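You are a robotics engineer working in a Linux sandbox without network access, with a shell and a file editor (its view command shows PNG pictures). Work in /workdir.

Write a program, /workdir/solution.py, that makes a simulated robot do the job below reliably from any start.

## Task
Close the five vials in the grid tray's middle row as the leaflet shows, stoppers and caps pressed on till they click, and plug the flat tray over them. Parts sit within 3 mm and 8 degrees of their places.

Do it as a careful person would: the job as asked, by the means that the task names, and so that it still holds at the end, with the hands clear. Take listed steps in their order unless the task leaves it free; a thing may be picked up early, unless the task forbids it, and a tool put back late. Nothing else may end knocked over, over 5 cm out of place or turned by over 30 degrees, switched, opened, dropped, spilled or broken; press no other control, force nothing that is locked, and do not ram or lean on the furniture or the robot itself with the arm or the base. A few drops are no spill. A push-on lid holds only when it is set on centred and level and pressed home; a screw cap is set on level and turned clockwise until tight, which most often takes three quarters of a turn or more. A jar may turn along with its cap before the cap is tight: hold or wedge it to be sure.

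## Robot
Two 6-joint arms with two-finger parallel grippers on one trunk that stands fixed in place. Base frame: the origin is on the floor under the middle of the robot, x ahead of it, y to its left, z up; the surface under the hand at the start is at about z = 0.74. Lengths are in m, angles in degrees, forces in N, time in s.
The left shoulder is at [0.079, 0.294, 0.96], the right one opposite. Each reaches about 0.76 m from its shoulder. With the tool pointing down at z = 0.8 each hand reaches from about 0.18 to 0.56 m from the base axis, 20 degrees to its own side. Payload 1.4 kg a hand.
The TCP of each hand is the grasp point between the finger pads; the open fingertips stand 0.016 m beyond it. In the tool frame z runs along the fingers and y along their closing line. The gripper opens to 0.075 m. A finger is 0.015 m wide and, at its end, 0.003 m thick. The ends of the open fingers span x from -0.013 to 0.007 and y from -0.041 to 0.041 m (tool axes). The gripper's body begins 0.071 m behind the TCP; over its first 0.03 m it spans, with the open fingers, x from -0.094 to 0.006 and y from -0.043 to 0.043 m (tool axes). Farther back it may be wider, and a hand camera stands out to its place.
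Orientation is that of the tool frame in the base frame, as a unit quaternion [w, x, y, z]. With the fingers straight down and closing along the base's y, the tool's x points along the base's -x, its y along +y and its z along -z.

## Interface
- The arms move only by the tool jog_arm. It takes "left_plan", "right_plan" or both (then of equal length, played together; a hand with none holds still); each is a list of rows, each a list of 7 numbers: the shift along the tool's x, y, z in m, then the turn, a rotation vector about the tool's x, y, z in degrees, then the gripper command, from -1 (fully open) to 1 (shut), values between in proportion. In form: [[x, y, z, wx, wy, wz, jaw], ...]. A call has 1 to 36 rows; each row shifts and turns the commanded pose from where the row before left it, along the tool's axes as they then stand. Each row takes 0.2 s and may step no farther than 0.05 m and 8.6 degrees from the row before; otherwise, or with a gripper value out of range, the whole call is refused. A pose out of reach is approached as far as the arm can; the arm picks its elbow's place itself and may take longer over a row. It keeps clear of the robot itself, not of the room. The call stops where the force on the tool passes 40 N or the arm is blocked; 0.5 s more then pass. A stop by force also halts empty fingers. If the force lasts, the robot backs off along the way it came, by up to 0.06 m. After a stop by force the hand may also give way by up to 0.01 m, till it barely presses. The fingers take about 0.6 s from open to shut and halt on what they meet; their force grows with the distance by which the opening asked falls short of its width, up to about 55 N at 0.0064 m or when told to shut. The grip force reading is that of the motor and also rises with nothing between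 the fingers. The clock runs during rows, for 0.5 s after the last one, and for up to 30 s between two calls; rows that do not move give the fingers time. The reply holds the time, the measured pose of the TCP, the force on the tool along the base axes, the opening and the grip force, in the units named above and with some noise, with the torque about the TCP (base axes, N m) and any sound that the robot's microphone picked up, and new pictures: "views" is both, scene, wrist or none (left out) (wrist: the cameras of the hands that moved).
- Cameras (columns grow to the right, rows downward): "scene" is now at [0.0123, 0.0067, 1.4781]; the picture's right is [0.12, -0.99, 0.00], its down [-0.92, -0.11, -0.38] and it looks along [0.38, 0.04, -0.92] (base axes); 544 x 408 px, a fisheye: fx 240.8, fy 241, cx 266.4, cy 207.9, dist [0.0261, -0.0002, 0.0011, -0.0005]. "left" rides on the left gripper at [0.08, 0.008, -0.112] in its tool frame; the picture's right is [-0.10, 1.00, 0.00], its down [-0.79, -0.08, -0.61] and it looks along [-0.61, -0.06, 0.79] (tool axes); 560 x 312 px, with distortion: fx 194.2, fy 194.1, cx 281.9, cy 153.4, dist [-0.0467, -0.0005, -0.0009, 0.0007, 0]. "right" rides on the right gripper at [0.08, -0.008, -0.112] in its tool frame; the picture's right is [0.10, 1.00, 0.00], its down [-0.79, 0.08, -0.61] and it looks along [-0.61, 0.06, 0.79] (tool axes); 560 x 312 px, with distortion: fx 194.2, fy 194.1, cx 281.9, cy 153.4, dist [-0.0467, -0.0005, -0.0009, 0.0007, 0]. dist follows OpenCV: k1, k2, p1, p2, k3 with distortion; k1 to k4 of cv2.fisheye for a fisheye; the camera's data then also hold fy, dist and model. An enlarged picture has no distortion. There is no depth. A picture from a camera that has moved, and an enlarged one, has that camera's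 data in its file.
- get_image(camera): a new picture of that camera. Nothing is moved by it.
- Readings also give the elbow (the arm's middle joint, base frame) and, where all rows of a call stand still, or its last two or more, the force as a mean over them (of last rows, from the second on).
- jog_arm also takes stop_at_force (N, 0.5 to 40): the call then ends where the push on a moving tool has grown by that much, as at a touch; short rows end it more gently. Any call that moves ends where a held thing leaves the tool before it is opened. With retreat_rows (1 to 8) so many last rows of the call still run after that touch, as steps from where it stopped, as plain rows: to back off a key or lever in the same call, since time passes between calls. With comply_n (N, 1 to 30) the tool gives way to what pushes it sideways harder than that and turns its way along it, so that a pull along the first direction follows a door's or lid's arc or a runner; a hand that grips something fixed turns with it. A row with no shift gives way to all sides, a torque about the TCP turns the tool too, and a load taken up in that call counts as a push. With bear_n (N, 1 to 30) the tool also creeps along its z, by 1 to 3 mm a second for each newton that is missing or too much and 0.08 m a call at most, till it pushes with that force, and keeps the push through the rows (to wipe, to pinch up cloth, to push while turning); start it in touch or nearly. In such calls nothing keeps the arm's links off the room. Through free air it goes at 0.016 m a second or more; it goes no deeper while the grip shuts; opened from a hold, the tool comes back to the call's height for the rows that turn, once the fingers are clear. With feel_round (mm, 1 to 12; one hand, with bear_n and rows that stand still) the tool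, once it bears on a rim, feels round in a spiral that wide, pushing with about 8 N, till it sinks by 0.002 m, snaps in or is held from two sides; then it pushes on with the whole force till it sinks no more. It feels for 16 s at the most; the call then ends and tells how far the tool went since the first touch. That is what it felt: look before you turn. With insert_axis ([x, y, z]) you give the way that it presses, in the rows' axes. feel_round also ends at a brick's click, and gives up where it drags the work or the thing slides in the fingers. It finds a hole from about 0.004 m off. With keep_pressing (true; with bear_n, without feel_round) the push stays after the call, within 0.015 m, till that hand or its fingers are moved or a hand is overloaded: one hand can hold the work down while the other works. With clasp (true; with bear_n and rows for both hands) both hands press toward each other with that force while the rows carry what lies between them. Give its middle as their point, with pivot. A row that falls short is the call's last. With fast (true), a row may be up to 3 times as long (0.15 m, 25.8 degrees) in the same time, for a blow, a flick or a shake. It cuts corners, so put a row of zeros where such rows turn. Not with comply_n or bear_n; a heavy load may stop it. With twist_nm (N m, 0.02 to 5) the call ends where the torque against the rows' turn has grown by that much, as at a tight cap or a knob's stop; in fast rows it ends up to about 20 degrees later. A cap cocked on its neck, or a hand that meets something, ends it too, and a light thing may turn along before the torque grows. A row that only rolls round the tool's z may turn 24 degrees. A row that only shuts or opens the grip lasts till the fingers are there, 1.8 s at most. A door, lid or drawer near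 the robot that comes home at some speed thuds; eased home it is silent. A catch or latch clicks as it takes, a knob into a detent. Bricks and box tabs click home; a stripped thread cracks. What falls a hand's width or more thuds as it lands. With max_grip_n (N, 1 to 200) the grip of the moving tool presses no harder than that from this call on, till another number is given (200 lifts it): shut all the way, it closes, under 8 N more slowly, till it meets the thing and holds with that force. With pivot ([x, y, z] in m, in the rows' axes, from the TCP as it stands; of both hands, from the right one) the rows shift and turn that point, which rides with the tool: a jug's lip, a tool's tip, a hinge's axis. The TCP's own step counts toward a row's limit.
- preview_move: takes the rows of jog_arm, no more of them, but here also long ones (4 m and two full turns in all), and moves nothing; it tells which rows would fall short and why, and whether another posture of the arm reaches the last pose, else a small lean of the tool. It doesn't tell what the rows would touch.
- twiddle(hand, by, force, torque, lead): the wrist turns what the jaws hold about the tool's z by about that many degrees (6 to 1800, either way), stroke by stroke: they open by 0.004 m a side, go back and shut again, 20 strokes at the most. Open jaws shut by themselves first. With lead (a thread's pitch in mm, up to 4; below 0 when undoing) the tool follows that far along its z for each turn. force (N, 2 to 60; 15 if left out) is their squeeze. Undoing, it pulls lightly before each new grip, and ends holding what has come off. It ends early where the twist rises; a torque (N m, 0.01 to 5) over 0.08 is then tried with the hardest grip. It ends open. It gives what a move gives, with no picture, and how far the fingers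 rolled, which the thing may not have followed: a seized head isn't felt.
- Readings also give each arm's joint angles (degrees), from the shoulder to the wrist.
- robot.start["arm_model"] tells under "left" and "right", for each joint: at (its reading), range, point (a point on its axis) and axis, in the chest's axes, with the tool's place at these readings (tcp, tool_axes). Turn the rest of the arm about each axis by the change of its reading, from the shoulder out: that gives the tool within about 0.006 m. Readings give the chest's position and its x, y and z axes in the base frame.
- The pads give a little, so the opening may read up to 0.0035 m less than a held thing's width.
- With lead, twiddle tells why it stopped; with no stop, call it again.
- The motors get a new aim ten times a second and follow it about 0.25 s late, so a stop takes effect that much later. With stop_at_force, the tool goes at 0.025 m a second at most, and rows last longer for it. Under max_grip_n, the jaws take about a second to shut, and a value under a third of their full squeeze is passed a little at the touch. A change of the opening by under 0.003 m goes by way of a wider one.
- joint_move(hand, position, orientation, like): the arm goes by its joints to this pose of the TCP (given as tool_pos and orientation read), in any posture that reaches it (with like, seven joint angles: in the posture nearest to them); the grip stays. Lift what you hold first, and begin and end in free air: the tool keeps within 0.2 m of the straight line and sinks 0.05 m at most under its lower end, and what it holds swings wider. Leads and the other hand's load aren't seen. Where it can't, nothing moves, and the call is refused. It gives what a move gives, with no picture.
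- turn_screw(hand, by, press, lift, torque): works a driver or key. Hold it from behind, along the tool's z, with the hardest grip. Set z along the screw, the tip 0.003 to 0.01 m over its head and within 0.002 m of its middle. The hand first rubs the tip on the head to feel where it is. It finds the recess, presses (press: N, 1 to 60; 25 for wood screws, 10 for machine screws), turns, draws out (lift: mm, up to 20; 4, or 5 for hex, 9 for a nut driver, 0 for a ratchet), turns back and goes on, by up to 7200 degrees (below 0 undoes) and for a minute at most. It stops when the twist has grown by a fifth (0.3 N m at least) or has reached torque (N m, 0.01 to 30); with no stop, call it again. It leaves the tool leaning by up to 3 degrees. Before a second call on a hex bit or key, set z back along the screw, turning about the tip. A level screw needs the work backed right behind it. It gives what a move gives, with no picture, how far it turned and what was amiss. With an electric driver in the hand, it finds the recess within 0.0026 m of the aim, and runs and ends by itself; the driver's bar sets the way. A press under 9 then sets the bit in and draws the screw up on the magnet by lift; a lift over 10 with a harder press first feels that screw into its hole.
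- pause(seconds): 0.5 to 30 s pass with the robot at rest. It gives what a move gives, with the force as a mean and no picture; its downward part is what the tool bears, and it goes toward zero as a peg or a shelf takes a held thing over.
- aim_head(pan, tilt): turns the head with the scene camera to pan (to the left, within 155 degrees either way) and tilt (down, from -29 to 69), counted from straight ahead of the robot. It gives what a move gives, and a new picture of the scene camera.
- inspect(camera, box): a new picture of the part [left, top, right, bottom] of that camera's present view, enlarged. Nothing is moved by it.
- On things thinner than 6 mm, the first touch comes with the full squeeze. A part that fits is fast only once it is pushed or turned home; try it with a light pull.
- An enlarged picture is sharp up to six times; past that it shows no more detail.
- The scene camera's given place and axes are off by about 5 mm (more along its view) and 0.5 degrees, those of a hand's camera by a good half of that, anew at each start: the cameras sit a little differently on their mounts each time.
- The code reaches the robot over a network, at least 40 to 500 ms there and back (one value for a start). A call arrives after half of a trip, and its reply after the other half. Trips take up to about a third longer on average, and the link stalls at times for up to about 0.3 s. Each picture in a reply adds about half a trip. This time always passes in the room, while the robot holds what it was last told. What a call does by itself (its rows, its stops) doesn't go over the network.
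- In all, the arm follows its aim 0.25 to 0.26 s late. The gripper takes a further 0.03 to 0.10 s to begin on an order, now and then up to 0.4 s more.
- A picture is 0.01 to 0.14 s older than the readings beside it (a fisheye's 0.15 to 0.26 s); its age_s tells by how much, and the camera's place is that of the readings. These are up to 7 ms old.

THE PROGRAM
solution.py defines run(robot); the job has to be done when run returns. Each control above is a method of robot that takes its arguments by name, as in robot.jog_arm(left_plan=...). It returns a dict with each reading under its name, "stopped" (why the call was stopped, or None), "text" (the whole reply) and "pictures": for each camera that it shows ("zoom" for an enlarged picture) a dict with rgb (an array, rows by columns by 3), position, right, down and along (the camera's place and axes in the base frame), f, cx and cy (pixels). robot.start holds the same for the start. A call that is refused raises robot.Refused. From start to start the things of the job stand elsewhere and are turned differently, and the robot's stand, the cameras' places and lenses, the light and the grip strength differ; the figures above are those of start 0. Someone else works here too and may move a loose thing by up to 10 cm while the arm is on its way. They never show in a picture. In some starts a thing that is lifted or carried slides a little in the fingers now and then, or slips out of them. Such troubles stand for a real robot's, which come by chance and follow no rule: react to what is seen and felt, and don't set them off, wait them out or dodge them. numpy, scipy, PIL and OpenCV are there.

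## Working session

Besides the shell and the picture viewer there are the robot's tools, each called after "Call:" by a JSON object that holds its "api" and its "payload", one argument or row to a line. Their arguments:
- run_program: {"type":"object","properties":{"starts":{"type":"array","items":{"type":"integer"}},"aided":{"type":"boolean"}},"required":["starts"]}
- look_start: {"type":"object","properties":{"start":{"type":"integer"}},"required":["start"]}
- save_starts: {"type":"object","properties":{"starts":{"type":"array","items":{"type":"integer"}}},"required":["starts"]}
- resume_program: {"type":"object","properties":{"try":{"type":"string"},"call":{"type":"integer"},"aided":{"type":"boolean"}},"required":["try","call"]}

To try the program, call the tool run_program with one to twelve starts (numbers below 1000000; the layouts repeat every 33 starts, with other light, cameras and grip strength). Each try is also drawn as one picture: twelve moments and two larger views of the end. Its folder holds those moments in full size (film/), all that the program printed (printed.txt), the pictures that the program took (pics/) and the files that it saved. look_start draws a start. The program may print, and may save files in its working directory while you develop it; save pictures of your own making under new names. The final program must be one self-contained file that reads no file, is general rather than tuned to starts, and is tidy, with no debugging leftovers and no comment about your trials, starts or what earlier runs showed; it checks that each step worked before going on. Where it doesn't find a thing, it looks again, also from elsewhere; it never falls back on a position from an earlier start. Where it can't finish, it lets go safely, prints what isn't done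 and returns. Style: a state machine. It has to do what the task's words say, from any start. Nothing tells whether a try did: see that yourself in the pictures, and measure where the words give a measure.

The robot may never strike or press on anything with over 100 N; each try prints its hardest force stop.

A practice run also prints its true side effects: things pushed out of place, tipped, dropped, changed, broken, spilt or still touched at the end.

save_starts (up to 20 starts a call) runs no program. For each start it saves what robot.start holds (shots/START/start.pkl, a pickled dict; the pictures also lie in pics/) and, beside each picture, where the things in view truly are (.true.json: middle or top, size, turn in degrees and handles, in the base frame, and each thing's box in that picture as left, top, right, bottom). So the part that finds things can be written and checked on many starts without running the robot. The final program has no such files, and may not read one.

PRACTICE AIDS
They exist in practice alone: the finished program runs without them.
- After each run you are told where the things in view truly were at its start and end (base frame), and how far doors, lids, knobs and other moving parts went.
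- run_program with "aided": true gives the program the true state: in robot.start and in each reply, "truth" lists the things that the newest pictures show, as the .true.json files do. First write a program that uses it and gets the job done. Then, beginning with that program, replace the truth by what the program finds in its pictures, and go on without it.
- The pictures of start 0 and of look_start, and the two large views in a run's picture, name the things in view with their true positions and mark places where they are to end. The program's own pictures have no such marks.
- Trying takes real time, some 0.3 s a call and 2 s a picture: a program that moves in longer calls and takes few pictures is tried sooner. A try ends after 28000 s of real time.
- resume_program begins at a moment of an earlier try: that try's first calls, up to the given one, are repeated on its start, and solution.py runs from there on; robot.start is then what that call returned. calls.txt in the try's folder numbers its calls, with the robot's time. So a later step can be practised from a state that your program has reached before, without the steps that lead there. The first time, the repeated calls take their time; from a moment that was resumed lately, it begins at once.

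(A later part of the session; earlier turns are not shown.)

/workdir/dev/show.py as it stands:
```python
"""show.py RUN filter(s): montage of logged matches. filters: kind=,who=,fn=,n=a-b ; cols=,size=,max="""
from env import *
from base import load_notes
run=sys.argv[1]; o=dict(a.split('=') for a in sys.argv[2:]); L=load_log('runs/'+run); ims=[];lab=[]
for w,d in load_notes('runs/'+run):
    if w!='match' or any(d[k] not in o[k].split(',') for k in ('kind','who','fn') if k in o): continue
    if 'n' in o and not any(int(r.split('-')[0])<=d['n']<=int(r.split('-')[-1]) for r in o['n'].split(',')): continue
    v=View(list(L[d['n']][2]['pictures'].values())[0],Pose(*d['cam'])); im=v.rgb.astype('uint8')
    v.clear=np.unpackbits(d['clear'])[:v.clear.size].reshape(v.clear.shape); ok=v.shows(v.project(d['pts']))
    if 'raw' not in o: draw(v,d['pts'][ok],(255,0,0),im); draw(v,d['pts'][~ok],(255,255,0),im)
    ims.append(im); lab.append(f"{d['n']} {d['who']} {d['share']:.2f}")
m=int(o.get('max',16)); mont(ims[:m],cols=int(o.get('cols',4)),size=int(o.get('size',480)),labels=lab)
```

Call:
{"api": "run_program", "payload": {
  "starts": [0,1,3,5,7,10,14,16],
  "aided": true
}}

```text
start 0: the program ran to its end; ended at 1384 s after 941 calls; force stops 0; side effects: none; picture: runs/018_start0/film.png
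truly, at the start (base frame, m): long white grid tray middle [0.512, -0.025, 0.754], turned -92.0 degrees; powder vial middle [0.706, 0.33, 0.764], turned 165.0 degrees; powder vial middle [0.412, 0.044, 0.764], turned -95.0 degrees; powder vial middle [0.386, 0.253, 0.764], turned -173.0 degrees; powder vial middle [0.324, 0.004, 0.764], turned -20.0 degrees; powder vial middle [0.268, 0.114, 0.764], turned -79.0 degrees; flat white cover tray middle [0.611, -0.365, 0.774], turned 180.0 degrees; long grey stopper middle [0.409, -0.005, 0.746], turned -143.0 degrees; blue vial cap middle [0.427, -0.218, 0.747], turned 166.0 degrees; long grey stopper middle [0.692, 0.267, 0.746], turned 32.0 degrees; blue vial cap middle [0.444, 0.161, 0.747], turned -4.0 degrees; long grey stopper middle [0.428, 0.284, 0.746], turned 117.0 degrees; blue vial cap middle [0.376, -0.26, 0.747], turned 17.0 degrees; long grey stopper middle [0.553, 0.189, 0.746], turned -125.0 degrees; blue vial cap middle [0.381, -0.072, 0.747], turned -97.0 degrees; long grey stopper middle [0.332, 0.126, 0.746], turned -82.0 degrees
truly, at the end (base frame, m): long white grid tray middle [0.513, -0.025, 0.754], turned -92.0 degrees; powder vial middle [0.514, 0.02, 0.776], turned 75.0 degrees; powder vial middle [0.513, -0.024, 0.776], turned -58.0 degrees; powder vial middle [0.516, 0.063, 0.776], turned 89.0 degrees; flat white cover tray middle [0.611, -0.365, 0.774], turned 180.0 degrees; blue vial cap middle [0.513, -0.024, 0.8], turned -76.0 degrees; blue vial cap middle [0.514, 0.02, 0.8], turned 5.0 degrees; blue vial cap middle [0.512, -0.068, 0.8], turned 166.0 degrees; blue vial cap middle [0.516, 0.063, 0.8], turned -119.0 degrees; blue vial cap middle [0.511, -0.113, 0.8], turned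 -69.0 degrees; agar dish middle [0.375, -0.545, 0.746], turned 90.0 degrees; agar dish middle [0.375, -0.475, 0.746], turned 90.0 degrees; agar dish middle [0.45, -0.58, 0.746], turned 90.0 degrees; agar dish middle [0.45, -0.51, 0.746], turned 90.0 degrees; agar dish middle [0.45, -0.44, 0.746], turned 90.0 degrees
                                                                                                                                                                                                                                                                                                                                                                                                                                                                                                                                                                                                                                                                                                                                                                                                                                                                                                                                                                                                                                                                                                                                                                                                                                                                                                                                                                                                                                                                                                                                                                                                                                                                                                                                                                                                                                                                                                                                                                                                                                                                                                                                                                 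                                                                                                                                                                                                                                                                                                                                                                                                            
END [3 3 3 3 3] False

start 1: the program ran to its end; ended at 1477 s after 1316 calls; force stops 7, the hardest at 46 N; side effects: close plug3 is still touched; picture: runs/018_start1/film.png
truly, at the start (base frame, m): long white grid tray middle [0.569, -0.024, 0.754], turned -90.0 degrees; powder vial middle [0.621, 0.235, 0.764], turned -11.0 degrees; powder vial middle [0.395, 0.147, 0.764], turned -109.0 degrees; powder vial middle [0.654, 0.302, 0.764], turned 175.0 degrees; powder vial middle [0.421, -0.058, 0.764], turned 81.0 degrees; powder vial middle [0.438, 0.307, 0.764], turned 167.0 degrees; flat white cover tray middle [0.637, -0.34, 0.767], turned -166.0 degrees; long grey stopper middle [0.458, 0.005, 0.746], turned 61.0 degrees; blue vial cap middle [0.45, -0.128, 0.747], turned 97.0 degrees; long grey stopper middle [0.47, 0.182, 0.746], turned -37.0 degrees; blue vial cap middle [0.707, -0.219, 0.747], turned 100.0 degrees; long grey stopper middle [0.369, 0.013, 0.746], turned 157.0 degrees; blue vial cap middle [0.443, 0.056, 0.747], turned -70.0 degrees; long grey stopper middle [0.475, -0.065, 0.746], turned -121.0 degrees; blue vial cap middle [0.439, -0.176, 0.747], turned -164.0 degrees; long grey stopper middle [0.577, 0.166, 0.746], turned -154.0 degrees
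truly, at the end (base frame, m): long white grid tray middle [0.599, -0.017, 0.754], turned -85.0 degrees; powder vial middle [0.599, -0.017, 0.776], turned -76.0 degrees; powder vial middle [0.603, -0.06, 0.776], turned -129.0 degrees; powder vial middle [0.595, 0.028, 0.776], turned -177.0 degrees; powder vial middle [0.606, -0.105, 0.776], turned 137.0 degrees; powder vial middle [0.592, 0.071, 0.776], turned -129.0 degrees; flat white cover tray middle [0.637, -0.34, 0.767], turned -166.0 degrees; blue vial cap middle [0.45, -0.128, 0.747], turned 97.0 degrees; long grey stopper middle [0.592, 0.071, 0.798], turned -22.0 degrees; blue vial cap middle [0.707, -0.219, 0.747], turned 100.0 degrees; blue vial cap middle [0.443, 0.056, 0.747], turned -70.0 degrees; long grey stopper middle [0.172, -0.559, 0.984], turned 98.0 degrees; blue vial cap middle [0.439, -0.176, 0.747], turned -164.0 degrees; long grey stopper middle [0.594, 0.027, 0.799], turned 171.0 degrees; blue vial cap middle [0.362, -0.051, 0.747], turned 75.0 degrees; agar dish middle [0.425, -0.545, 0.746], turned 90.0 degrees
                                                                                                                                                                                                                                                                                                                                                                                                                                                                                                                                                                                                                                                                                                                                                                                                                                                                                                                                                                                                                                                                                                                                                                                                                                                                                                                                        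                                                                                                                                                                                                                                                                                                                                                                                                                                                                                                                                                                                                                                                                                                                                                                                                                                                                                                                                                                                                                                                                                                                                                                                                                                     
END [2 1 1 2 2] False

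start 3: the program ran to its end; ended at 990 s after 706 calls; force stops 0; side effects: none; picture: runs/018_start3/film.png
truly, at the start (base frame, m): long white grid tray middle [0.596, 0.073, 0.754], turned -89.0 degrees; powder vial middle [0.459, 0.278, 0.764], turned 170.0 degrees; powder vial middle [0.382, 0.282, 0.764], turned 166.0 degrees; powder vial middle [0.357, 0.362, 0.764], turned -101.0 degrees; powder vial middle [0.395, 0.219, 0.764], turned -22.0 degrees; powder vial middle [0.416, 0.164, 0.764], turned -98.0 degrees; flat white cover tray middle [0.655, -0.204, 0.779], turned -130.0 degrees; long grey stopper middle [0.511, 0.354, 0.746], turned -132.0 degrees; blue vial cap middle [0.372, -0.166, 0.747], turned 119.0 degrees; long grey stopper middle [0.655, 0.264, 0.746], turned 69.0 degrees; blue vial cap middle [0.419, -0.079, 0.747], turned -61.0 degrees; long grey stopper middle [0.458, 0.03, 0.746], turned -51.0 degrees; blue vial cap middle [0.387, 0.099, 0.747], turned -133.0 degrees; long grey stopper middle [0.502, 0.205, 0.746], turned -3.0 degrees; blue vial cap middle [0.36, -0.035, 0.747], turned -59.0 degrees; long grey stopper middle [0.541, 0.277, 0.746], turned 154.0 degrees
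truly, at the end (base frame, m): long white grid tray middle [0.598, 0.072, 0.754], turned -88.0 degrees; powder vial middle [0.597, 0.116, 0.776], turned 150.0 degrees; powder vial middle [0.596, 0.159, 0.776], turned 75.0 degrees; powder vial middle [0.601, -0.016, 0.776], turned -64.0 degrees; powder vial middle [0.598, 0.072, 0.776], turned 41.0 degrees; powder vial middle [0.6, 0.027, 0.776], turned -134.0 degrees; flat white cover tray middle [0.655, -0.204, 0.779], turned -130.0 degrees; long grey stopper middle [0.597, 0.116, 0.798], turned 105.0 degrees; blue vial cap middle [0.372, -0.166, 0.747], turned 119.0 degrees; long grey stopper middle [0.6, 0.027, 0.798], turned 103.0 degrees; blue vial cap middle [0.419, -0.079, 0.747], turned -61.0 degrees; long grey stopper middle [0.601, -0.016, 0.798], turned -79.0 degrees; blue vial cap middle [0.387, 0.099, 0.747], turned -133.0 degrees; long grey stopper middle [0.596, 0.159, 0.798], turned -47.0 degrees; blue vial cap middle [0.36, -0.035, 0.747], turned -59.0 degrees; long grey stopper middle [0.598, 0.072, 0.798], turned 69.0 degrees
                                                                                                                                                                                                                                                                                                                                                                                                                                                                                                                                                                                                                                                                                                                                                                                                                                                                                                                                                                                                                                                                                                                                                                                                                                                                                                                                    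                                                                                                                                                                                                                                                                                                                                                                                                                                                                                                                                                                                                                                                                                                                                                                                                                                                                                                                                                                                                                                                                                                                                                                                                                                         
END [2 1 2 2 2] False

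start 5: the program ran to its end; ended at 1172 s after 949 calls; force stops 0; side effects: none; picture: runs/018_start5/film.png
truly, at the start (base frame, m): long white grid tray middle [0.478, 0.063, 0.754], turned -91.0 degrees; powder vial middle [0.293, 0.208, 0.764], turned -134.0 degrees; powder vial middle [0.252, 0.338, 0.764], turned -179.0 degrees; powder vial middle [0.285, 0.05, 0.764], turned -20.0 degrees; powder vial middle [0.357, 0.131, 0.764], turned -52.0 degrees; powder vial middle [0.363, 0.071, 0.764], turned -102.0 degrees; flat white cover tray middle [0.49, -0.225, 0.779], turned 0.0 degrees; long grey stopper middle [0.466, 0.233, 0.746], turned -77.0 degrees; blue vial cap middle [0.3, -0.1, 0.747], turned 117.0 degrees; long grey stopper middle [0.512, 0.263, 0.746], turned -75.0 degrees; blue vial cap middle [0.244, -0.289, 0.747], turned 95.0 degrees; long grey stopper middle [0.242, 0.223, 0.746], turned 114.0 degrees; blue vial cap middle [0.252, 0.121, 0.747], turned 128.0 degrees; long grey stopper middle [0.428, 0.231, 0.746], turned -179.0 degrees; blue vial cap middle [0.281, -0.003, 0.747], turned -154.0 degrees; long grey stopper middle [0.359, 0.317, 0.746], turned -73.0 degrees
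truly, at the end (base frame, m): long white grid tray middle [0.478, 0.062, 0.754], turned -91.0 degrees; powder vial middle [0.481, 0.15, 0.776], turned -125.0 degrees; powder vial middle [0.477, -0.018, 0.784], turned -117.0 degrees; flat white cover tray middle [0.49, -0.225, 0.779], turned 0.0 degrees; blue vial cap middle [0.479, 0.107, 0.8], turned 105.0 degrees; blue vial cap middle [0.481, 0.15, 0.8], turned 113.0 degrees; long grey stopper middle [0.476, 0.024, 0.799], turned 165.0 degrees; blue vial cap middle [0.478, 0.063, 0.8], turned -126.0 degrees; blue vial cap middle [0.479, 0.021, 0.806], turned -164.0 degrees; agar dish middle [0.325, -0.495, 0.746], turned 90.0 degrees; agar dish middle [0.325, -0.425, 0.746], turned 90.0 degrees; agar dish middle [0.4, -0.53, 0.746], turned 90.0 degrees; agar dish middle [0.4, -0.46, 0.746], turned 90.0 degrees; agar dish middle [0.4, -0.39, 0.746], turned 90.0 degrees; sampler base middle [0.463, -0.69, 0.756], turned -90.0 degrees; inlet cone middle [0.51, -0.5, 0.771], turned 90.0 degrees
                                                                                                                                                                                                                                                                                                                                                                                                                                                                                                                                                                                                                                                                                                                                                                                                                                                                                                                                                                                                                                                                                                                                                                                                                                                                                                                                                                                        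                                                                                                                                                                                                                                                                                                                                                                                                                                                                                                                                                                                                                                                                                                                                                                                                                                                                                                                                                                                                                                                                                                                                                                                     
END [3 3 3 3 3] False

start 7: the program ran to its end; ended at 1351 s after 1134 calls; force stops 0; side effects: none; picture: runs/018_start7/film.png
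truly, at the start (base frame, m): long white grid tray middle [0.534, 0.081, 0.754], turned -93.0 degrees; powder vial middle [0.405, -0.026, 0.764], turned -21.0 degrees; powder vial middle [0.334, 0.331, 0.764], turned 2.0 degrees; powder vial middle [0.352, 0.193, 0.764], turned -71.0 degrees; powder vial middle [0.366, 0.259, 0.764], turned -57.0 degrees; powder vial middle [0.43, 0.2, 0.764], turned -47.0 degrees; flat white cover tray middle [0.55, -0.261, 0.774], turned -178.0 degrees; long grey stopper middle [0.298, 0.236, 0.746], turned -125.0 degrees; blue vial cap middle [0.311, -0.037, 0.747], turned -39.0 degrees; long grey stopper middle [0.372, 0.374, 0.746], turned 9.0 degrees; blue vial cap middle [0.279, 0.039, 0.747], turned 114.0 degrees; long grey stopper middle [0.442, 0.3, 0.746], turned -108.0 degrees; blue vial cap middle [0.303, -0.134, 0.747], turned 72.0 degrees; long grey stopper middle [0.29, 0.323, 0.746], turned -158.0 degrees; blue vial cap middle [0.295, 0.171, 0.747], turned 139.0 degrees; long grey stopper middle [0.585, 0.36, 0.746], turned -132.0 degrees
truly, at the end (base frame, m): long white grid tray middle [0.481, 0.132, 0.754], turned -112.0 degrees; powder vial middle [0.465, 0.091, 0.776], turned -17.0 degrees; powder vial middle [0.482, 0.132, 0.776], turned -4.0 degrees; powder vial middle [0.443, 0.062, 0.781], turned -23.0 degrees; powder vial middle [0.515, 0.213, 0.776], turned 141.0 degrees; flat white cover tray middle [0.55, -0.261, 0.774], turned -178.0 degrees; long grey stopper middle [0.484, 0.037, 0.758], turned -116.0 degrees; blue vial cap middle [0.311, -0.037, 0.747], turned -39.0 degrees; blue vial cap middle [0.279, 0.039, 0.747], turned 114.0 degrees; long grey stopper middle [0.462, 0.122, 0.774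], turned 129.0 degrees; blue vial cap middle [0.303, -0.134, 0.747], turned 72.0 degrees; long grey stopper middle [0.45, 0.022, 0.776], turned 107.0 degrees; blue vial cap middle [0.295, 0.171, 0.747], turned 139.0 degrees; long grey stopper middle [0.482, 0.132, 0.798], turned 116.0 degrees; blue vial cap middle [0.366, -0.122, 0.747], turned -158.0 degrees; agar dish middle [0.375, -0.445, 0.746], turned 90.0 degrees
                                                                                                                                                                                                                                                                                                                                                                                                                                                                                                                                                                                                                                                                                                                                                                                                                                                                                                                                                                                                                                                                                                                                                                                                                                                                                                                                                                                                                                                                                                                                                                                                                                                                                                                                                                                                                                                                                                                                                                                                                                                       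                                                                                                                                                                                                                                                                                                                                                                                                                                                                                                                      
END [1 1 2 2 1] False

start 10: the program ran to its end; ended at 1134 s after 918 calls; force stops 0; side effects: none; picture: runs/018_start10/film.png
truly, at the start (base frame, m): long white grid tray middle [0.64, -0.067, 0.754], turned -86.0 degrees; powder vial middle [0.654, 0.267, 0.764], turned 101.0 degrees; powder vial middle [0.663, 0.141, 0.764], turned 0.0 degrees; powder vial middle [0.437, -0.034, 0.764], turned 47.0 degrees; powder vial middle [0.413, 0.172, 0.764], turned 160.0 degrees; powder vial middle [0.456, -0.121, 0.764], turned -117.0 degrees; flat white cover tray middle [0.562, -0.35, 0.78], turned -14.0 degrees; long grey stopper middle [0.559, 0.211, 0.746], turned -129.0 degrees; blue vial cap middle [0.487, -0.218, 0.747], turned 77.0 degrees; long grey stopper middle [0.443, 0.049, 0.746], turned -146.0 degrees; blue vial cap middle [0.422, -0.457, 0.747], turned 67.0 degrees; long grey stopper middle [0.53, -0.175, 0.746], turned 90.0 degrees; blue vial cap middle [0.567, -0.248, 0.747], turned 72.0 degrees; long grey stopper middle [0.471, 0.14, 0.746], turned 165.0 degrees; blue vial cap middle [0.526, 0.011, 0.747], turned -84.0 degrees; long grey stopper middle [0.514, 0.054, 0.746], turned -158.0 degrees
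truly, at the end (base frame, m): long white grid tray middle [0.624, -0.069, 0.754], turned -94.0 degrees; powder vial middle [0.625, 0.03, 0.781], turned 64.0 degrees; powder vial middle [0.626, -0.025, 0.776], turned 8.0 degrees; powder vial middle [0.624, -0.068, 0.776], turned 64.0 degrees; powder vial middle [0.622, -0.112, 0.776], turned 106.0 degrees; powder vial middle [0.619, -0.157, 0.776], turned -88.0 degrees; flat white cover tray middle [0.472, -0.442, 0.778], turned -41.0 degrees; long grey stopper middle [0.626, -0.002, 0.776], turned -146.0 degrees; blue vial cap middle [0.487, -0.218, 0.747], turned 77.0 degrees; long grey stopper middle [0.622, -0.112, 0.798], turned -174.0 degrees; blue vial cap middle [0.422, -0.457, 0.747], turned 67.0 degrees; long grey stopper middle [0.652, -0.155, 0.76], turned 91.0 degrees; blue vial cap middle [0.567, -0.248, 0.747], turned 72.0 degrees; long grey stopper middle [0.624, -0.068, 0.798], turned 96.0 degrees; blue vial cap middle [0.526, 0.011, 0.747], turned -84.0 degrees; long grey stopper middle [0.619, -0.157, 0.798], turned -169.0 degrees
                                                                                                                                                                                                                                                                                                                                                                                                                                                                                                                                                                                                                                                                                                                                                                                                                                                                                                                                                                                                                                                                                                                                                                                                                                                                                                                               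                                                                                                                                                                                                                                                                                                                                                                                                                                                                                                                                                                                                                                                                                                                                                                                                                                                                                                                                                                                                                                                                                                                                                                                                                                              
END [2 2 1 1 1] False

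start 14: the program ran to its end; ended at 904 s after 646 calls; force stops 0; side effects: none; picture: runs/018_start14/film.png
truly, at the start (base frame, m): long white grid tray middle [0.593, -0.019, 0.754], turned -90.0 degrees; powder vial middle [0.43, 0.316, 0.764], turned 0.0 degrees; powder vial middle [0.583, 0.166, 0.764], turned 123.0 degrees; powder vial middle [0.342, 0.111, 0.764], turned 12.0 degrees; powder vial middle [0.436, 0.258, 0.764], turned 170.0 degrees; powder vial middle [0.373, -0.036, 0.764], turned 126.0 degrees; flat white cover tray middle [0.499, -0.271, 0.779], turned 5.0 degrees; long grey stopper middle [0.401, 0.098, 0.746], turned -106.0 degrees; blue vial cap middle [0.446, -0.008, 0.747], turned 145.0 degrees; long grey stopper middle [0.468, -0.154, 0.746], turned 4.0 degrees; blue vial cap middle [0.322, 0.04, 0.747], turned 51.0 degrees; long grey stopper middle [0.497, 0.036, 0.746], turned 49.0 degrees; blue vial cap middle [0.613, -0.366, 0.747], turned -129.0 degrees; long grey stopper middle [0.529, 0.234, 0.746], turned 127.0 degrees; blue vial cap middle [0.662, -0.192, 0.747], turned -11.0 degrees; long grey stopper middle [0.436, -0.079, 0.746], turned 4.0 degrees
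truly, at the end (base frame, m): long white grid tray middle [0.594, -0.019, 0.754], turned -90.0 degrees; powder vial middle [0.595, -0.019, 0.776], turned 36.0 degrees; powder vial middle [0.594, 0.026, 0.776], turned 159.0 degrees; powder vial middle [0.594, -0.106, 0.776], turned -59.0 degrees; powder vial middle [0.594, 0.069, 0.776], turned -128.0 degrees; powder vial middle [0.594, -0.063, 0.776], turned 25.0 degrees; flat white cover tray middle [0.499, -0.271, 0.779], turned 5.0 degrees; long grey stopper middle [0.594, -0.106, 0.798], turned -105.0 degrees; blue vial cap middle [0.446, -0.008, 0.747], turned 145.0 degrees; long grey stopper middle [0.594, -0.063, 0.798], turned 86.0 degrees; blue vial cap middle [0.322, 0.04, 0.747], turned 51.0 degrees; long grey stopper middle [0.595, -0.019, 0.798], turned 101.0 degrees; blue vial cap middle [0.613, -0.366, 0.747], turned -129.0 degrees; long grey stopper middle [0.594, 0.069, 0.798], turned 34.0 degrees; blue vial cap middle [0.662, -0.192, 0.747], turned -11.0 degrees; long grey stopper middle [0.594, 0.026, 0.798], turned -42.0 degrees
                                                                                                                                                                                                                                                                                                                                                                                                                                                                                                                                                                                                                                                                                                                                                                                                                                                                                                                                                                                                                                                                                                                                                                                                                                                                                                                               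                                                                                                                                                                                                                                                                                                                                                                                                                                                                                                                                                                                                                                                                                                                                                                                                                                                                                                                                                                                                                                                                                                                                                                                                                                              
END [2 2 1 2 2] False

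start 16: the program ran to its end; ended at 1290 s after 1000 calls; force stops 0; side effects: close plug3 is still touched; picture: runs/018_start16/film.png
truly, at the start (base frame, m): long white grid tray middle [0.638, 0.008, 0.754], turned -84.0 degrees; powder vial middle [0.527, 0.244, 0.764], turned 41.0 degrees; powder vial middle [0.475, 0.182, 0.764], turned 165.0 degrees; powder vial middle [0.638, 0.183, 0.764], turned 146.0 degrees; powder vial middle [0.489, -0.03, 0.764], turned -87.0 degrees; powder vial middle [0.404, 0.225, 0.764], turned 26.0 degrees; flat white cover tray middle [0.685, -0.206, 0.767], turned 170.0 degrees; long grey stopper middle [0.465, 0.279, 0.746], turned -119.0 degrees; blue vial cap middle [0.527, 0.017, 0.747], turned 87.0 degrees; blue vial cap middle [0.417, -0.27, 0.747], turned 109.0 degrees; blue vial cap middle [0.394, -0.083, 0.747], turned -169.0 degrees; long grey stopper middle [0.435, -0.041, 0.746], turned 93.0 degrees; blue vial cap middle [0.473, 0.12, 0.747], turned -156.0 degrees; long grey stopper middle [0.429, -0.135, 0.746], turned -88.0 degrees; blue vial cap middle [0.387, 0.117, 0.747], turned 160.0 degrees
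truly, at the end (base frame, m): long white grid tray middle [0.649, 0.007, 0.754], turned -84.0 degrees; powder vial middle [0.649, 0.007, 0.776], turned 57.0 degrees; powder vial middle [0.639, 0.094, 0.776], turned -148.0 degrees; powder vial middle [0.643, 0.05, 0.776], turned -163.0 degrees; powder vial middle [0.658, -0.081, 0.776], turned -129.0 degrees; powder vial middle [0.654, -0.037, 0.776], turned -28.0 degrees; flat white cover tray middle [0.685, -0.206, 0.767], turned 170.0 degrees; long grey stopper middle [0.639, 0.094, 0.798], turned 152.0 degrees; blue vial cap middle [0.527, 0.017, 0.747], turned 87.0 degrees; long grey stopper middle [0.643, 0.05, 0.798], turned -120.0 degrees; blue vial cap middle [0.417, -0.27, 0.747], turned 109.0 degrees; long grey stopper middle [0.711, 0.267, 0.748], turned -71.0 degrees; blue vial cap middle [0.394, -0.083, 0.747], turned -169.0 degrees; long grey stopper middle [0.15, 0.557, 0.99], turned 167.0 degrees; blue vial cap middle [0.473, 0.12, 0.747], turned -156.0 degrees; long grey stopper middle [0.658, -0.081, 0.798], turned -42.0 degrees
                                                                                                                                                                                                                                                                                                                                                                                                                                                                                                                                                                                                                                                                                                                                                                                                                                                                                                                                                                                                                                                                                                                                                                                                                                                                                                                                 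                                                                                                                                                                                                                                                                                                                                                                                                                                                                                                                                                                                                                                                                                                                                                                                                                                                                                                                                                                                                                                                                                                                                                                                                                                            
END [2 1 1 1 2] False
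```

```bash
cd /workdir; for s in 0 1 3 5 7 10 14 16; do echo == $s; grep -nE '^[a-z]|!!' runs/018_start$s/printed.txt | cut -c1-150 | head -24; done
```

```text
== 0
90:pick: the vial is not where it was seen
228:carry: there is no free way for the left arm
== 1
53:pick: the vial is not where it was seen
81:pick: the vial is not where it was seen
212:fit: the stopper does not go home
256:    #762 !! pop None
276:    #808 !! pop None
331:fit: the stopper does not go home
385:fit: the stopper does not go home
387:    #1241 !! None stopped in row 1 (right hand): the force on the tool passed its limit at 45 N (the readings are from after the stop); the comman
389:recover: the right arm stopped short (stopped in row 1 (right hand): the force on the tool passed its limit at 45 N (the readings are from after t
391:    #1253 !! None stopped in row 2 (right hand): the force on the tool passed its limit at 43 N (the readings are from after the stop); the comman
393:recover: the right arm stopped short (stopped in row 2 (right hand): the force on the tool passed its limit at 43 N (the readings are from after t
395:    #1265 !! None stopped in row 1 (right hand): the force on the tool passed its limit at 44 N (the readings are from after the stop); the comman
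397:recover: the right arm stopped short (stopped in row 1 (right hand): the force on the tool passed its limit at 44 N (the readings are from after t
399:    #1277 !! None stopped in row 1 (right hand): the force on the tool passed its limit at 42 N (the readings are from after the stop); the comman
401:recover: the right arm stopped short (stopped in row 1 (right hand): the force on the tool passed its limit at 42 N (the readings are from after t
403:    #1289 !! None stopped in row 1 (right hand): the force on the tool passed its limit at 41 N (the readings are from after the stop); the comman
405:recover: the right arm stopped short (stopped in row 1 (right hand): the force on the tool passed its limit at 41 N (the readings are from after t
407:    #1302 !! None stopped in row 1 (right hand): the force on the tool passed its limit at 45 N (the readings are from after the stop); the comman
409:recover: the right arm stopped short (stopped in row 1 (right hand): the force on the tool passed its limit at 45 N (the readings are from after t
411:    #1314 !! None stopped in row 1 (right hand): the force on the tool passed its limit at 46 N (the readings are from after the stop); the comman
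413:recover: the right arm stopped short (stopped in row 1 (right hand): the force on the tool passed its limit at 46 N (the readings are from after t
== 3
196:pick: the stopper is not where it was seen
226:pick: the stopper is not in the grip
248:check: the hand's camera does not find the grid tray
253:choose: no stopper is to be seen
258:choose: no stopper is to be seen
263:choose: no stopper is to be seen
268:choose: no stopper is to be seen
273:choose: no stopper is to be seen
278:choose: no stopper is to be seen
283:choose: no stopper is to be seen
== 5
248:    #668 !! pop None
== 7
65:fit: the vial does not go home
243:press: the stopper does not click
270:fit: the hand's camera does not find the grid tray
293:press: the stopper does not click
302:pick: the stopper is not where it was seen
324:press: the stopper does not click
329:choose: no stopper is to be seen
334:choose: no stopper is to be seen
339:choose: no stopper is to be seen
344:choose: no stopper is to be seen
== 10
137:fit: the hand's camera does not find the grid tray
160:press: the stopper does not click
219:fit: the hand's camera does not find the grid tray
242:press: the stopper does not click
259:fit: the hand's camera does not find the grid tray
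287:check: the hand's camera does not find the grid tray
292:choose: no stopper is to be seen
297:choose: no stopper is to be seen
302:choose: no stopper is to be seen
307:choose: no stopper is to be seen
312:choose: no stopper is to be seen
== 14
226:check: the hand's camera does not find the grid tray
231:choose: no stopper is to be seen
236:choose: no stopper is to be seen
241:choose: no stopper is to be seen
246:choose: no stopper is to be seen
251:choose: no stopper is to be seen
256:choose: no stopper is to be seen
261:choose: no stopper is to be seen
266:choose: no stopper is to be seen
== 16
184:check: the hand's camera does not find the grid tray
201:fit: the hand's camera does not find the grid tray
219:fit: the hand's camera does not find the grid tray
242:fit: the hand's camera does not find the grid tray
260:fit: the hand's camera does not find the grid tray
269:pick: the stopper is not where it was seen
286:fit: the hand's camera does not find the grid tray
304:fit: the hand's camera does not find the grid tray
322:fit: the hand's camera does not find the grid tray
```

```bash
cd /workdir && sed -n '150,345p' runs/018_start1/printed.txt | grep -v -e SURVEY -e seen -e CHOOSE | cut -c1-700 | head -90
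```

```text
#366 t=510 FIT stopper [1 1 1 1 1]
    #368 tray [0.2 0.6 0.5] [-0.  -0.1 -0. ] tilt 0.0 0.84 243
    #369 held [-0.  0.  0.] [-0.1 -0.   0. ] tilt 1.1 1.0 76
    lower (0.6 0.7 14.6|2) (-0.2 0.1 11.9|3) (0.3 0.1 10.1|4) (-0.1 0.3 8.3|2) (0.3 0.0 6.9|2) (-0.5 -0.4 3.5|2) (-0.1 0.3 2.5|3) P(0.8 1.2 0.8|6) (0.6 1.5 0.1|9) P(4.2 1.0 -0.7|14) P(4.1 -0.0 -2.1|19) (3.6 -0.3 -2.6|20) P(1.9 -1.9 -5.3|25) turn 2.6 w 17.7
    #385 tray [-3.4  1.5  4.3] [ 0.7  1.1 -0. ] tilt 1.3 0.31 85
    #386 held [-0.1  0.  -0. ] [-0. -0.  0.] tilt 2.3 0.87 67
#389 t=530 PRESS stopper [1 1 1 1 1]
    lower turn 0.0 w 3.3
#397 t=539 CHECK stopper [1 1 1 1 1]
    #398 tray [  4.7 -10.1  -9.1] [ 1.3 -1.1 -0.2] tilt 2.0 0.18 55
    #399  [ 2.3 -2.1 -1.2] [0.6 0.4 0. ] tilt 0.7 1.0 78
   plan right seat 0 cost 0.5 part [364.4  15.3 740. ] tilt 0 slant 35 [-6.1  0.  22.8] [ 50.  41.  16.  14. -25.  46.] [ 14.  57. -29.  40.  25. -39.]
#407 t=547 PICK stopper [1 1 1 1 2]
    #410 resting [ 2.4  1.2 -0.5] [0.  0.3 0. ] tilt 0.3 1.0 117
    #414 resting [ 1.5 -1.3  0.1] [ 0.1  0.3 -0. ] tilt 0.7 0.98 117
    #426 held [0.2 0.7 1. ] [ 0.  -0.9 -0.1] tilt 0.3 0.95 69
#427 t=576 CARRY stopper [1 1 1 1 2]
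    #429 tray [-0.3 -0.4 -0.6] [0.2 0.  0.1] tilt 0.2 0.85 250
#429 t=582 FIT stopper [1 1 1 1 2]
    #431 tray [0.4 0.2 0.2] [ 0.1 -0.2 -0.1] tilt 0.3 0.85 232
    #432 held [-0.  -0.2  0. ] [ 0.4 -0.2 -0. ] tilt 0.6 0.89 66
    lower (-0.2 -0.6 15.3|3) (-0.2 -0.7 13.9|4) (-0.5 0.0 11.9|2) (-0.6 -0.3 10.4|3) (0.3 -0.3 7.8|4) (0.4 -0.5 7.4|5) P(1.4 0.6 6.2|9) (0.9 0.5 5.8|11) P(1.5 0.8 4.7|18) (1.9 0.4 4.2|18) P(2.9 0.4 2.6|21) turn 2.3 w 17.6
    #445 tray [-2.4  0.2 -5.5] [-0.7  0.6  0.1] tilt 0.6 0.84 231
    #446 held [-0.6 -0.9  0.1] [-8.3  4.   0.8] tilt 7.0 0.92 70
    #449 tray [ 1.9 -0.2  5.7] [ 0.6 -0.5 -0.1] tilt 0.3 0.82 232
    #450 held [-0.1 -0.2  0. ] [-0.9  0.5  0.1] tilt 2.6 0.9 70
    lower (-0.6 0.6 13.4|-1) (0.0 0.3 13.5|-0) (0.5 -0.7 13.1|1) (0.7 -1.5 13.1|4) (-0.2 -0.4 10.2|2) (0.1 -0.6 9.0|2) (0.1 -0.5 7.7|5) (2.4 0.9 7.3|6) P(2.1 0.9 6.3|10) (2.0 0.5 5.8|11) P(1.8 0.3 4.8|16) (2.4 0.4 4.1|18) P(4.1 -0.6 3.3|22) turn 3.2 w 17.6
    #467 tray [-1.6  1.5 -6.2] [-0.6  0.6  0.3] tilt 0.7 0.88 267
    #468 held [-0.4 -0.6  0.1] [-4.8  2.3  0.5] tilt 3.1 0.95 76
    #471 tray [1.5 0.5 6.2] [ 0.6 -0.5 -0. ] tilt 0.2 0.87 267
    #472 held [-0.1 -0.2  0.1] [-0.6  0.4  0. ] tilt 1.6 0.94 74
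    lower (-0.4 0.5 13.4|-1) (-0.8 1.4 12.6|1) (-0.3 0.6 12.5|3) (-0.9 0.3 10.3|2) (0.6 0.1 8.6|2) (0.9 -0.4 8.7|2) P(2.4 -0.6 7.3|7) (2.3 -0.6 6.9|9) P(2.4 -0.6 5.8|13) (2.5 -0.4 5.7|13) W(2.7 -1.0 5.9|12) W(3.3 -1.6 5.8|12) turn 2.9 w 17.6
    #488 tray [-0.8 -0.1 -4. ] [-0.5  0.2  0. ] tilt 0.3 0.86 272
    #489 held [-0.1 -0.3  0.1] [-1.5  0.8  0.1] tilt 0.7 0.96 77
    #492 tray [0.5 1.4 4.6] [ 0.4 -0.4  0.1] tilt 0.2 0.85 267
    #493 held [-0.1 -0.1  0. ] [-0.1  0.1  0. ] tilt 0.5 0.96 77
    lower (0.0 0.1 15.2|0) (0.5 -0.3 14.6|2) (1.2 -0.4 13.8|2) (0.3 -0.8 11.2|3) (-0.4 -0.6 9.3|3) (0.1 -0.4 7.7|4) (0.9 -0.4 7.5|6) P(1.6 0.0 6.6|12) P(1.5 -0.3 5.3|13) (1.5 -0.3 4.8|15) W(2.8 -1.0 5.0|12) W(3.9 -1.1 4.8|13) turn 2.2 w 17.6
    #512 tray [ 0.8  0.4 -4.8] [-0.4  0.3  0.2] tilt 0.3 0.84 264
    #513 held [-0.2 -0.2  0.3] [-0.7  0.4  0. ] tilt 1.3 0.88 70
    #516 tray [0.6 0.4 4.6] [ 0.3 -0.3  0.2] tilt 0.2 0.81 255
    #517 held [-0.  -0.1  0. ] [ 0.3 -0.1 -0. ] tilt 0.4 0.82 66
    lower (-0.4 0.1 14.9|1) (-0.0 -0.0 14.5|1) (-0.1 -1.2 14.3|3) (-0.5 -0.4 13.0|4) (-0.2 -0.1 8.8|3) (0.9 -1.6 8.1|3) P(2.2 -0.8 7.3|7) P(1.7 -0.7 6.1|10) (1.9 -0.6 5.8|10) W(2.8 -0.5 5.8|12) W(3.1 -0.7 5.8|12) turn 2.4 w 17.6
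    #535 tray [-0.4 -0.8 -4. ] [-0.3  0.4 -0.2] tilt 0.4 0.84 264
    #536 held [-0.1 -0.1  0.1] [0.  0.1 0. ] tilt 1.7 0.91 73
    #539 tray [0.9 0.6 4.3] [ 0.3 -0.5  0.1] tilt 0.3 0.84 266
    #540 held [-0.  -0.1  0.1] [ 0.1  0.1 -0. ] tilt 0.5 0.94 74
    lower (-0.2 0.6 14.0|-1) (-0.4 0.9 13.3|-0) (-0.8 0.8 12.8|1) (-0.9 1.2 11.0|3) (-0.9 1.0 8.5|2) (-0.1 0.2 8.0|3) P(0.1 -0.2 6.7|8) (0.8 -0.2 6.6|12) P(2.8 -1.5 5.6|14) W(3.9 -3.1 6.0|10) W(4.6 -3.1 5.6|13) turn 1.8 w 17.6
    #555 tray [ 1.4  1.6 -4.6] [-0.3  0.5  0.4] tilt 0.3 0.84 267
    #556 held [-0.1 -0.   0.1] [ 0.3 -0.  -0. ] tilt 1.7 0.91 73
    #559 tray [0.6 0.5 4.7] [ 0.3 -0.5  0.2] tilt 0.3 0.83 262
    #560 held [-0.  -0.1 -0. ] [ 0.   0.1 -0. ] tilt 0.8 0.88 70
    lower (-0.2 0.7 13.8|-0) (0.0 0.3 13.5|1) (-1.0 0.4 11.5|4) (-0.7 0.5 10.0|3) (0.6 -0.2 7.9|4) (1.2 -1.0 7.7|4) P(2.0 -0.4 6.9|9) P(1.4 -0.5 5.5|12) (1.4 -0.7 5.2|13) W(2.0 -1.1 5.2|12) W(3.0 -1.1 5.2|12) turn 2.2 w 17.6
    #574 tray [ 0.1 -0.6 -4.5] [-0.4  0.5 -0.2] tilt 0.4 0.84 265
    #575 held [-0.  -0.   0.1] [ 0.5 -0.1 -0. ] tilt 2.0 0.95 75
    #578 tray [ 0.  -0.1  4.5] [ 0.2 -0.5  0.1] tilt 0.3 0.83 261
    #579 held [-0.  -0.1 -0. ] [ 0.   0.1 -0. ] tilt 0.7 0.86 68
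    lower (-1.3 0.7 12.5|0) (-1.0 0.3 12.4|0) (-0.0 0.4 10.5|2) (-0.4 -1.2 9.9|2) P(-0.1 -0.6 7.1|5) (0.1 -0.5 6.9|6) P(1.1 0.6 5.6|10) (1.2 0.4 5.2|12) W(2.2 0.5 5.0|11) W(4.3 -0.6 5.3|10) turn 1.9 w 17.6
    #594 tray [ 0.4  0.  -4.1] [-0.2  0.4  0.1] tilt 0.3 0.86 272
    #595 held [-0.  -0.1  0.1] [ 0.3 -0.  -0. ] tilt 1.4 0.91 72
fit: the stopper does not go home
#596 t=738 RECOVER stopper [1 1 1 1 2]
    lower (-1.7 -0.2 11.5|2) (-0.3 0.1 9.7|3) (-0.0 0.3 8.0|3) (-0.0 0.4 6.8|4) (0.5 -0.1 5.0|3) (0.2 -0.1 2.0|6) (1.0 -0.3 1.6|8) P(1.1 -0.4 1.2|10) P(1.1 -0.4 0.6|11) turn 1.4 w 17.6
   plan right seat 0 cost 0.8 part [454.    6.8 740. ] tilt 0 slant 42 [-6.8  0.  22.2] [ 31.  46.  12.  -2.  20. -21.] [ 12.  56. -22.  30.  31. -39.]
#619 t=767 PICK stopper [1 1 1 1 2]
    #622 resting [-0.6  4.7 -1.1] [-0.1  0.2  0. ] tilt 0.2 0.98 116
    #626 resting [ 0.4 -0.3  0.4] [ 0.   0.2 -0. ] tilt 0.4 0.99 121
    #630 held [-0.5  0.2 -0. ] [-0.  0.  0.] tilt 0.5 0.99 76
#631 t=791 CARRY stopper [1 1 1 1 2]
    #633 tray [-0.4 -0.8 -0.5] [0.2 0.  0.2] tilt 0.2 0.87 267
#633 t=796 FIT stopper [1 1 1 1 2]
    #635 tray [ 0.1  0.4 -0. ] [ 0.1 -0.1 -0. ] tilt 0.2 0.83 252
    #636 held [ 0. -0.  0.] [-0.2  0.1  0. ] tilt 1.3 1.0 77
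    lower (-0.4 -0.8 15.1|2) (-0.0 -0.7 13.9|3) (0.4 -0.1 12.5|3) (0.2 -0.2 10.1|2) (0.4 0.3 8.8|3) (0.8 0.2 8.3|5) P(2.4 0.9 7.2|10) (2.1 0.7 6.8|10) P(1.8 0.4 5.7|15) (1.6 -0.1 5.1|16) W(3.1 -1.2 5.1|17) W(4.0 -1.5 5.3|14) turn 2.8 w 17.6
    #651 tray [-1.9  1.5 -4. ] [-0.4  0.3  0.1] tilt 0.3 0.81 250
    #652 held [-0.4 -0.6 -0.1] [-5.8  2.6  0.5] tilt 3.9 0.99 78
    #655 tray [ 1.8 -1.4  4.1] [ 0.4 -0.  -0.2] tilt 0.3 0.83 260
    #656 held [-0.  -0.1 -0. ] [-0.1  0.1  0. ] tilt 1.2 0.99 78
    lower (-0.2 0.4 14.4|-2) (-0.2 0.2 13.6|0) (0.2 -0.4 13.3|2) (0.6 -1.1 13.6|3) (0.8 -1.2 12.0|3) (0.0 -0.5 9.6|3) (1.0 -0.9 8.5|3) (1.7 -0.6 8.2|5) P(2.7 0.2 6.7|8) (2.9 -0.1 6.3|10) P(2.4 -0.3 5.6|14) W(3.0 -0.8 5.9|11) W(3.6 -1.1 5.9|11) turn 3.0 w 17.6
    #674 tray [-1.6  1.4 -3.7] [-0.5  0.1  0.1] tilt 0.4 0.8 254
    #675 held [-0.1 -0.2  0.1] [-2.1  1.   0.2] tilt 0.3 0.97 78
    #678 tray [0.8 1.3 4.4] [ 0.5 -0.4  0.1] tilt 0.2 0.85 270
    #679 held [-0.1 -0.1 -0.1] [-0.1  0.1  0. ] tilt 0.5 0.99 79
    lower (-0.7 -0.3 15.0|0) (-0.4 -0.9 15.2|0) (0.8 -1.8 15.4|3) (0.2 -0.7 13.5|2) (0.1 -0.7 12.4|3) (-0.2 0.2 9.6|2) (0.3 -0.8 8.1|3) (1.6 -0.6 8.0|4) P(1.5 -0.2 6.7|9) (1.3 -0.4 6.5|9) P(1.8 -0.6 5.0|13) (2.1 -0.7 4.7|16) W(3.1 -0.9 5.1|12) W(3.5 -1.8 4.9|10) turn 2.9 w 17.6
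    #699 tray [-0.6 -1.2 -4.3] [-0.5  0.2 -0.1] tilt 0.3 0.84 266
    #700 held [-0.1 -0.4  0.3] [-2.9  1.3  0.2] tilt 1.1 0.83 68
    #703 tray [ 2.2 -1.3  4.3] [ 0.5 -0.2 -0.1] tilt 0.2 0.86 272
    #704 held [-0.1 -0.1 -0. ] [ 0.1  0.  -0. ] tilt 0.5 0.85 69
    lower (-1.9 2.0 12.3|-0) (-0.9 0.8 12.1|2) (0.7 -0.2 9.9|2) (0.4 -1.1 8.8|2) (0.9 -1.7 8.3|3) P(1.9 -1.6 7.5|6) P(2.0 -0.7 6.0|9) (2.0 -0.9 5.6|11) W(3.1 -1.4 6.0|9) W(3.7 -1.3 5.7|9) turn 2.6 w 17.6
    #721 tray [-2.4  2.2 -3.9] [-0.4  0.4  0.2] tilt 0.3 0.84 264
    #722 held [-0.1 -0.1  0.2] [-0.1  0.2  0. ] tilt 1.9 0.85 69
```

```bash
cd /workdir/dev && python3 show.py 018_start1 fn=sight_held n=432,446,489,513,536,556,575,595,636 cols=3 size=560
```

```text
(no output)
```

View /workdir/pics/a.png

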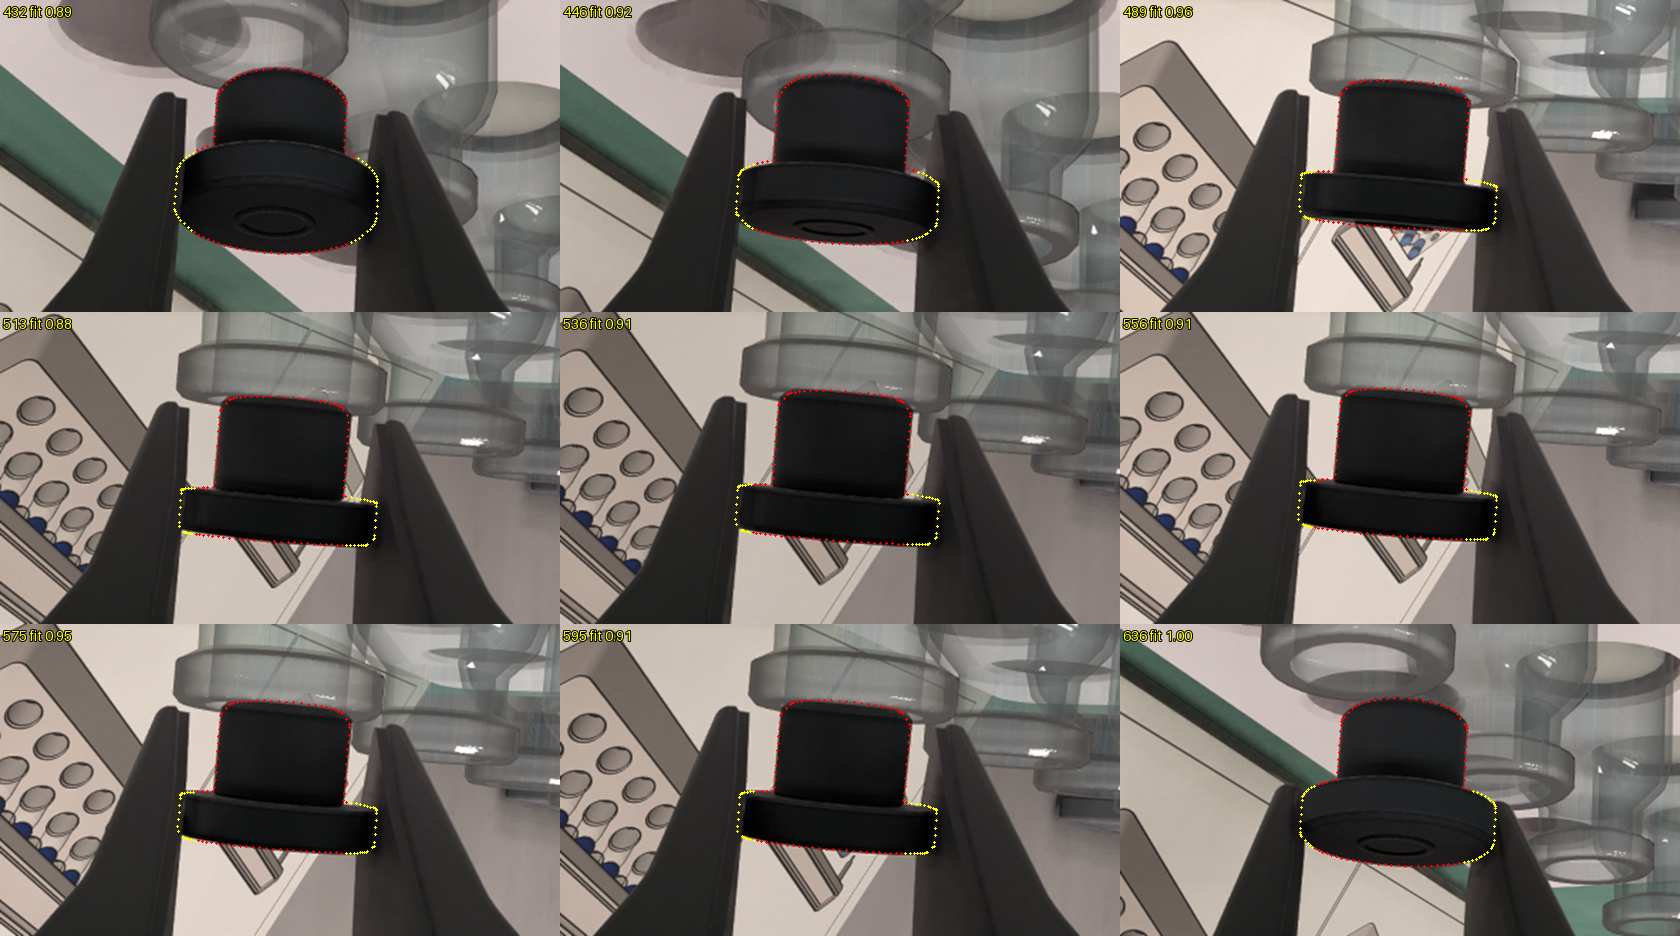

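```bash
cd /workdir && grep -l feel_round dev/*.py runs/*/calls.txt; cat dev/e3.py; for s in 0 1 3 5 7 10 14 16; do echo == $s; awk '/plan /{sl=$0; sub(/.*slant /,"",sl); sub(/ .*/,"",sl); side=substr($2,1,1); seat=$4} / FIT /{k=$4; n=0; f=1; next} f&&/lower/{n++} f&&/^(#|fit:)/{printf "%s:%s%s/%s=%d%s ", substr(k,1,1),side,seat,sl,n,($1=="fit:"?"!":""); f=0} END{print ""}' runs/018_start$s/printed.txt; done
```

```text
def run(robot):
    robot=Rec(robot); a=Arm(robot,'left'); b=Arm(robot,'right'); b.go(Pose([0.16,-0.55,1.0],leaning(-65*DEG,10*DEG)))
    def stats(tag,E):
        E=np.array(E)*1e3; print(tag,'mean',np.round(E.mean(0),2).tolist(),'std',np.round(E.std(0),2).tolist(),'max',np.round(abs(E-E.mean(0)).max(0),1).tolist())
    for P,hd,pt in (([0.50,0.1,0.83],-20,22),([0.6,0.0,0.83],-28,45)):
        G=Pose(P,leaning(hd*DEG,pt*DEG)); a.drive([G+Z*.03,G],rest=5,opening=0.02); Rm=turn(Z*hd*DEG); err=lambda:(a.read.p-a.aim.p)@Rm
        E=[]
        for i in range(8): a.drive([],rest=1); E.append(err())
        stats('still',E)
        for up,n,rest in ((10,1,0),(10,2,2),(10,5,0),(10,10,0),(20,2,0),(5,1,0),(5,3,0)):
            E=[]
            for i in range(10):
                a.drive([G+Z*up*MM],pace=0.01); a.drive([G],pace=up*MM/n*1.001,rest=rest); E.append(err())
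            stats(f'updown {up} {n} {rest}',E)
        for st in (1,2,3):
            a.drive([G+Z*(st*14+5)*MM]); a.drive([G+Z*(st*14)*MM]); E=[]
            for i in range(14): a.nudge(-Z*st*MM,rest=0); E.append(err())
            stats(f'steps {st}',E)
        for nm,d in (('r',Rm[:,0]),('rz',Rm[:,0]+Z),('r-z',Rm[:,0]-Z),('all',Rm[:,0]+Rm[:,1]+Z)):
            E=[]
            for i in range(10):
                a.drive([G+d*k*MM for k in (5,-4,3,-2,1,0)]); E.append(err())
            stats('dither '+nm,E)
        E=[]
        for i in range(10):
            a.drive([G+Z*10*MM],pace=0.01); a.drive([G],pace=0.005,stop_at_force=12); E.append(err())
        stats('saf',E)
        a.drive([G+Z*.03])
== 0
v:r0/20=1 v:r1/20=1 v:l4/20=1 v:r2/25=1 v:l3/45=1 s:r0/25=2 s:r1/20=1 s:l4/25=1 s:l3/25=1 s:l2/50=1 c:l4/25=1 c:r0/25=1 c:r1/20=1 c:r2/25=1 c:l3/25=1 
== 1
v:r0/30=1 v:l4/30=1 v:l2/40=1 v:r1/42=1 v:l3/42=1 s:l4/35=1 s:r0/35=8! s:r0/42=6 s:l3/40=1 s:r1/35=8! s:r1/35=8! 
== 3
v:l4/25=1 v:l2/30=1 v:l0/40=1 v:l3/40=1 v:l1/42=1 s:l4/30=2 s:l3/35=1 s:l2/35=1 s:r0/40=1 s:l1/40=1 
== 5
v:l2/15=1 v:r0/20=1 v:l3/15=1 v:r1/25=1 v:l4/10=1 s:l3/20=1 s:r0/25=1 s:l2/20=1 s:l4/15=1 s:l1/25=1 c:r0/20=3 c:l3/20=1 c:l1/20=4 c:l2/20=1 c:l4/40=1 
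== 7
v:l3/20=8! v:l1/25=1 v:l3/20=1 v:l4/20=1 v:r0/30=1 v:l2/20=1 s:l2/25=2 s:l3/20=1 s:l1/25=1 s:r0/35=3! s:r0/30=1 s:l0/0=1 
== 10
v:r0/40=1 v:r2/42=1 v:l4/45=1 v:r1/45=1 v:l3/55=1 s:r0/42=1! s:r0/42=1 s:r1/40=1 s:r0/40=1 s:l4/45=1! s:l4/45=1 s:l4/45=1! s:r2/42=2 
== 14
v:r0/30=1 v:l4/30=1 v:l2/40=1 v:l3/42=1 v:r1/42=1 s:r0/35=1 s:l4/35=1 s:r1/35=1 s:l3/40=1 s:r2/42=1 
== 16
v:l4/40=1 v:r0/45=1 v:l2/48=1 v:l3/48=1 v:r1/50=1 s:l4/42=1 s:r0/45=1 s:l3/48=1 s:l3/50=1! s:l3/42=1! s:l3/45=2! s:l3/42=1! s:l3/45=1! s:l3/50=1! s:l3/42=1! 
```

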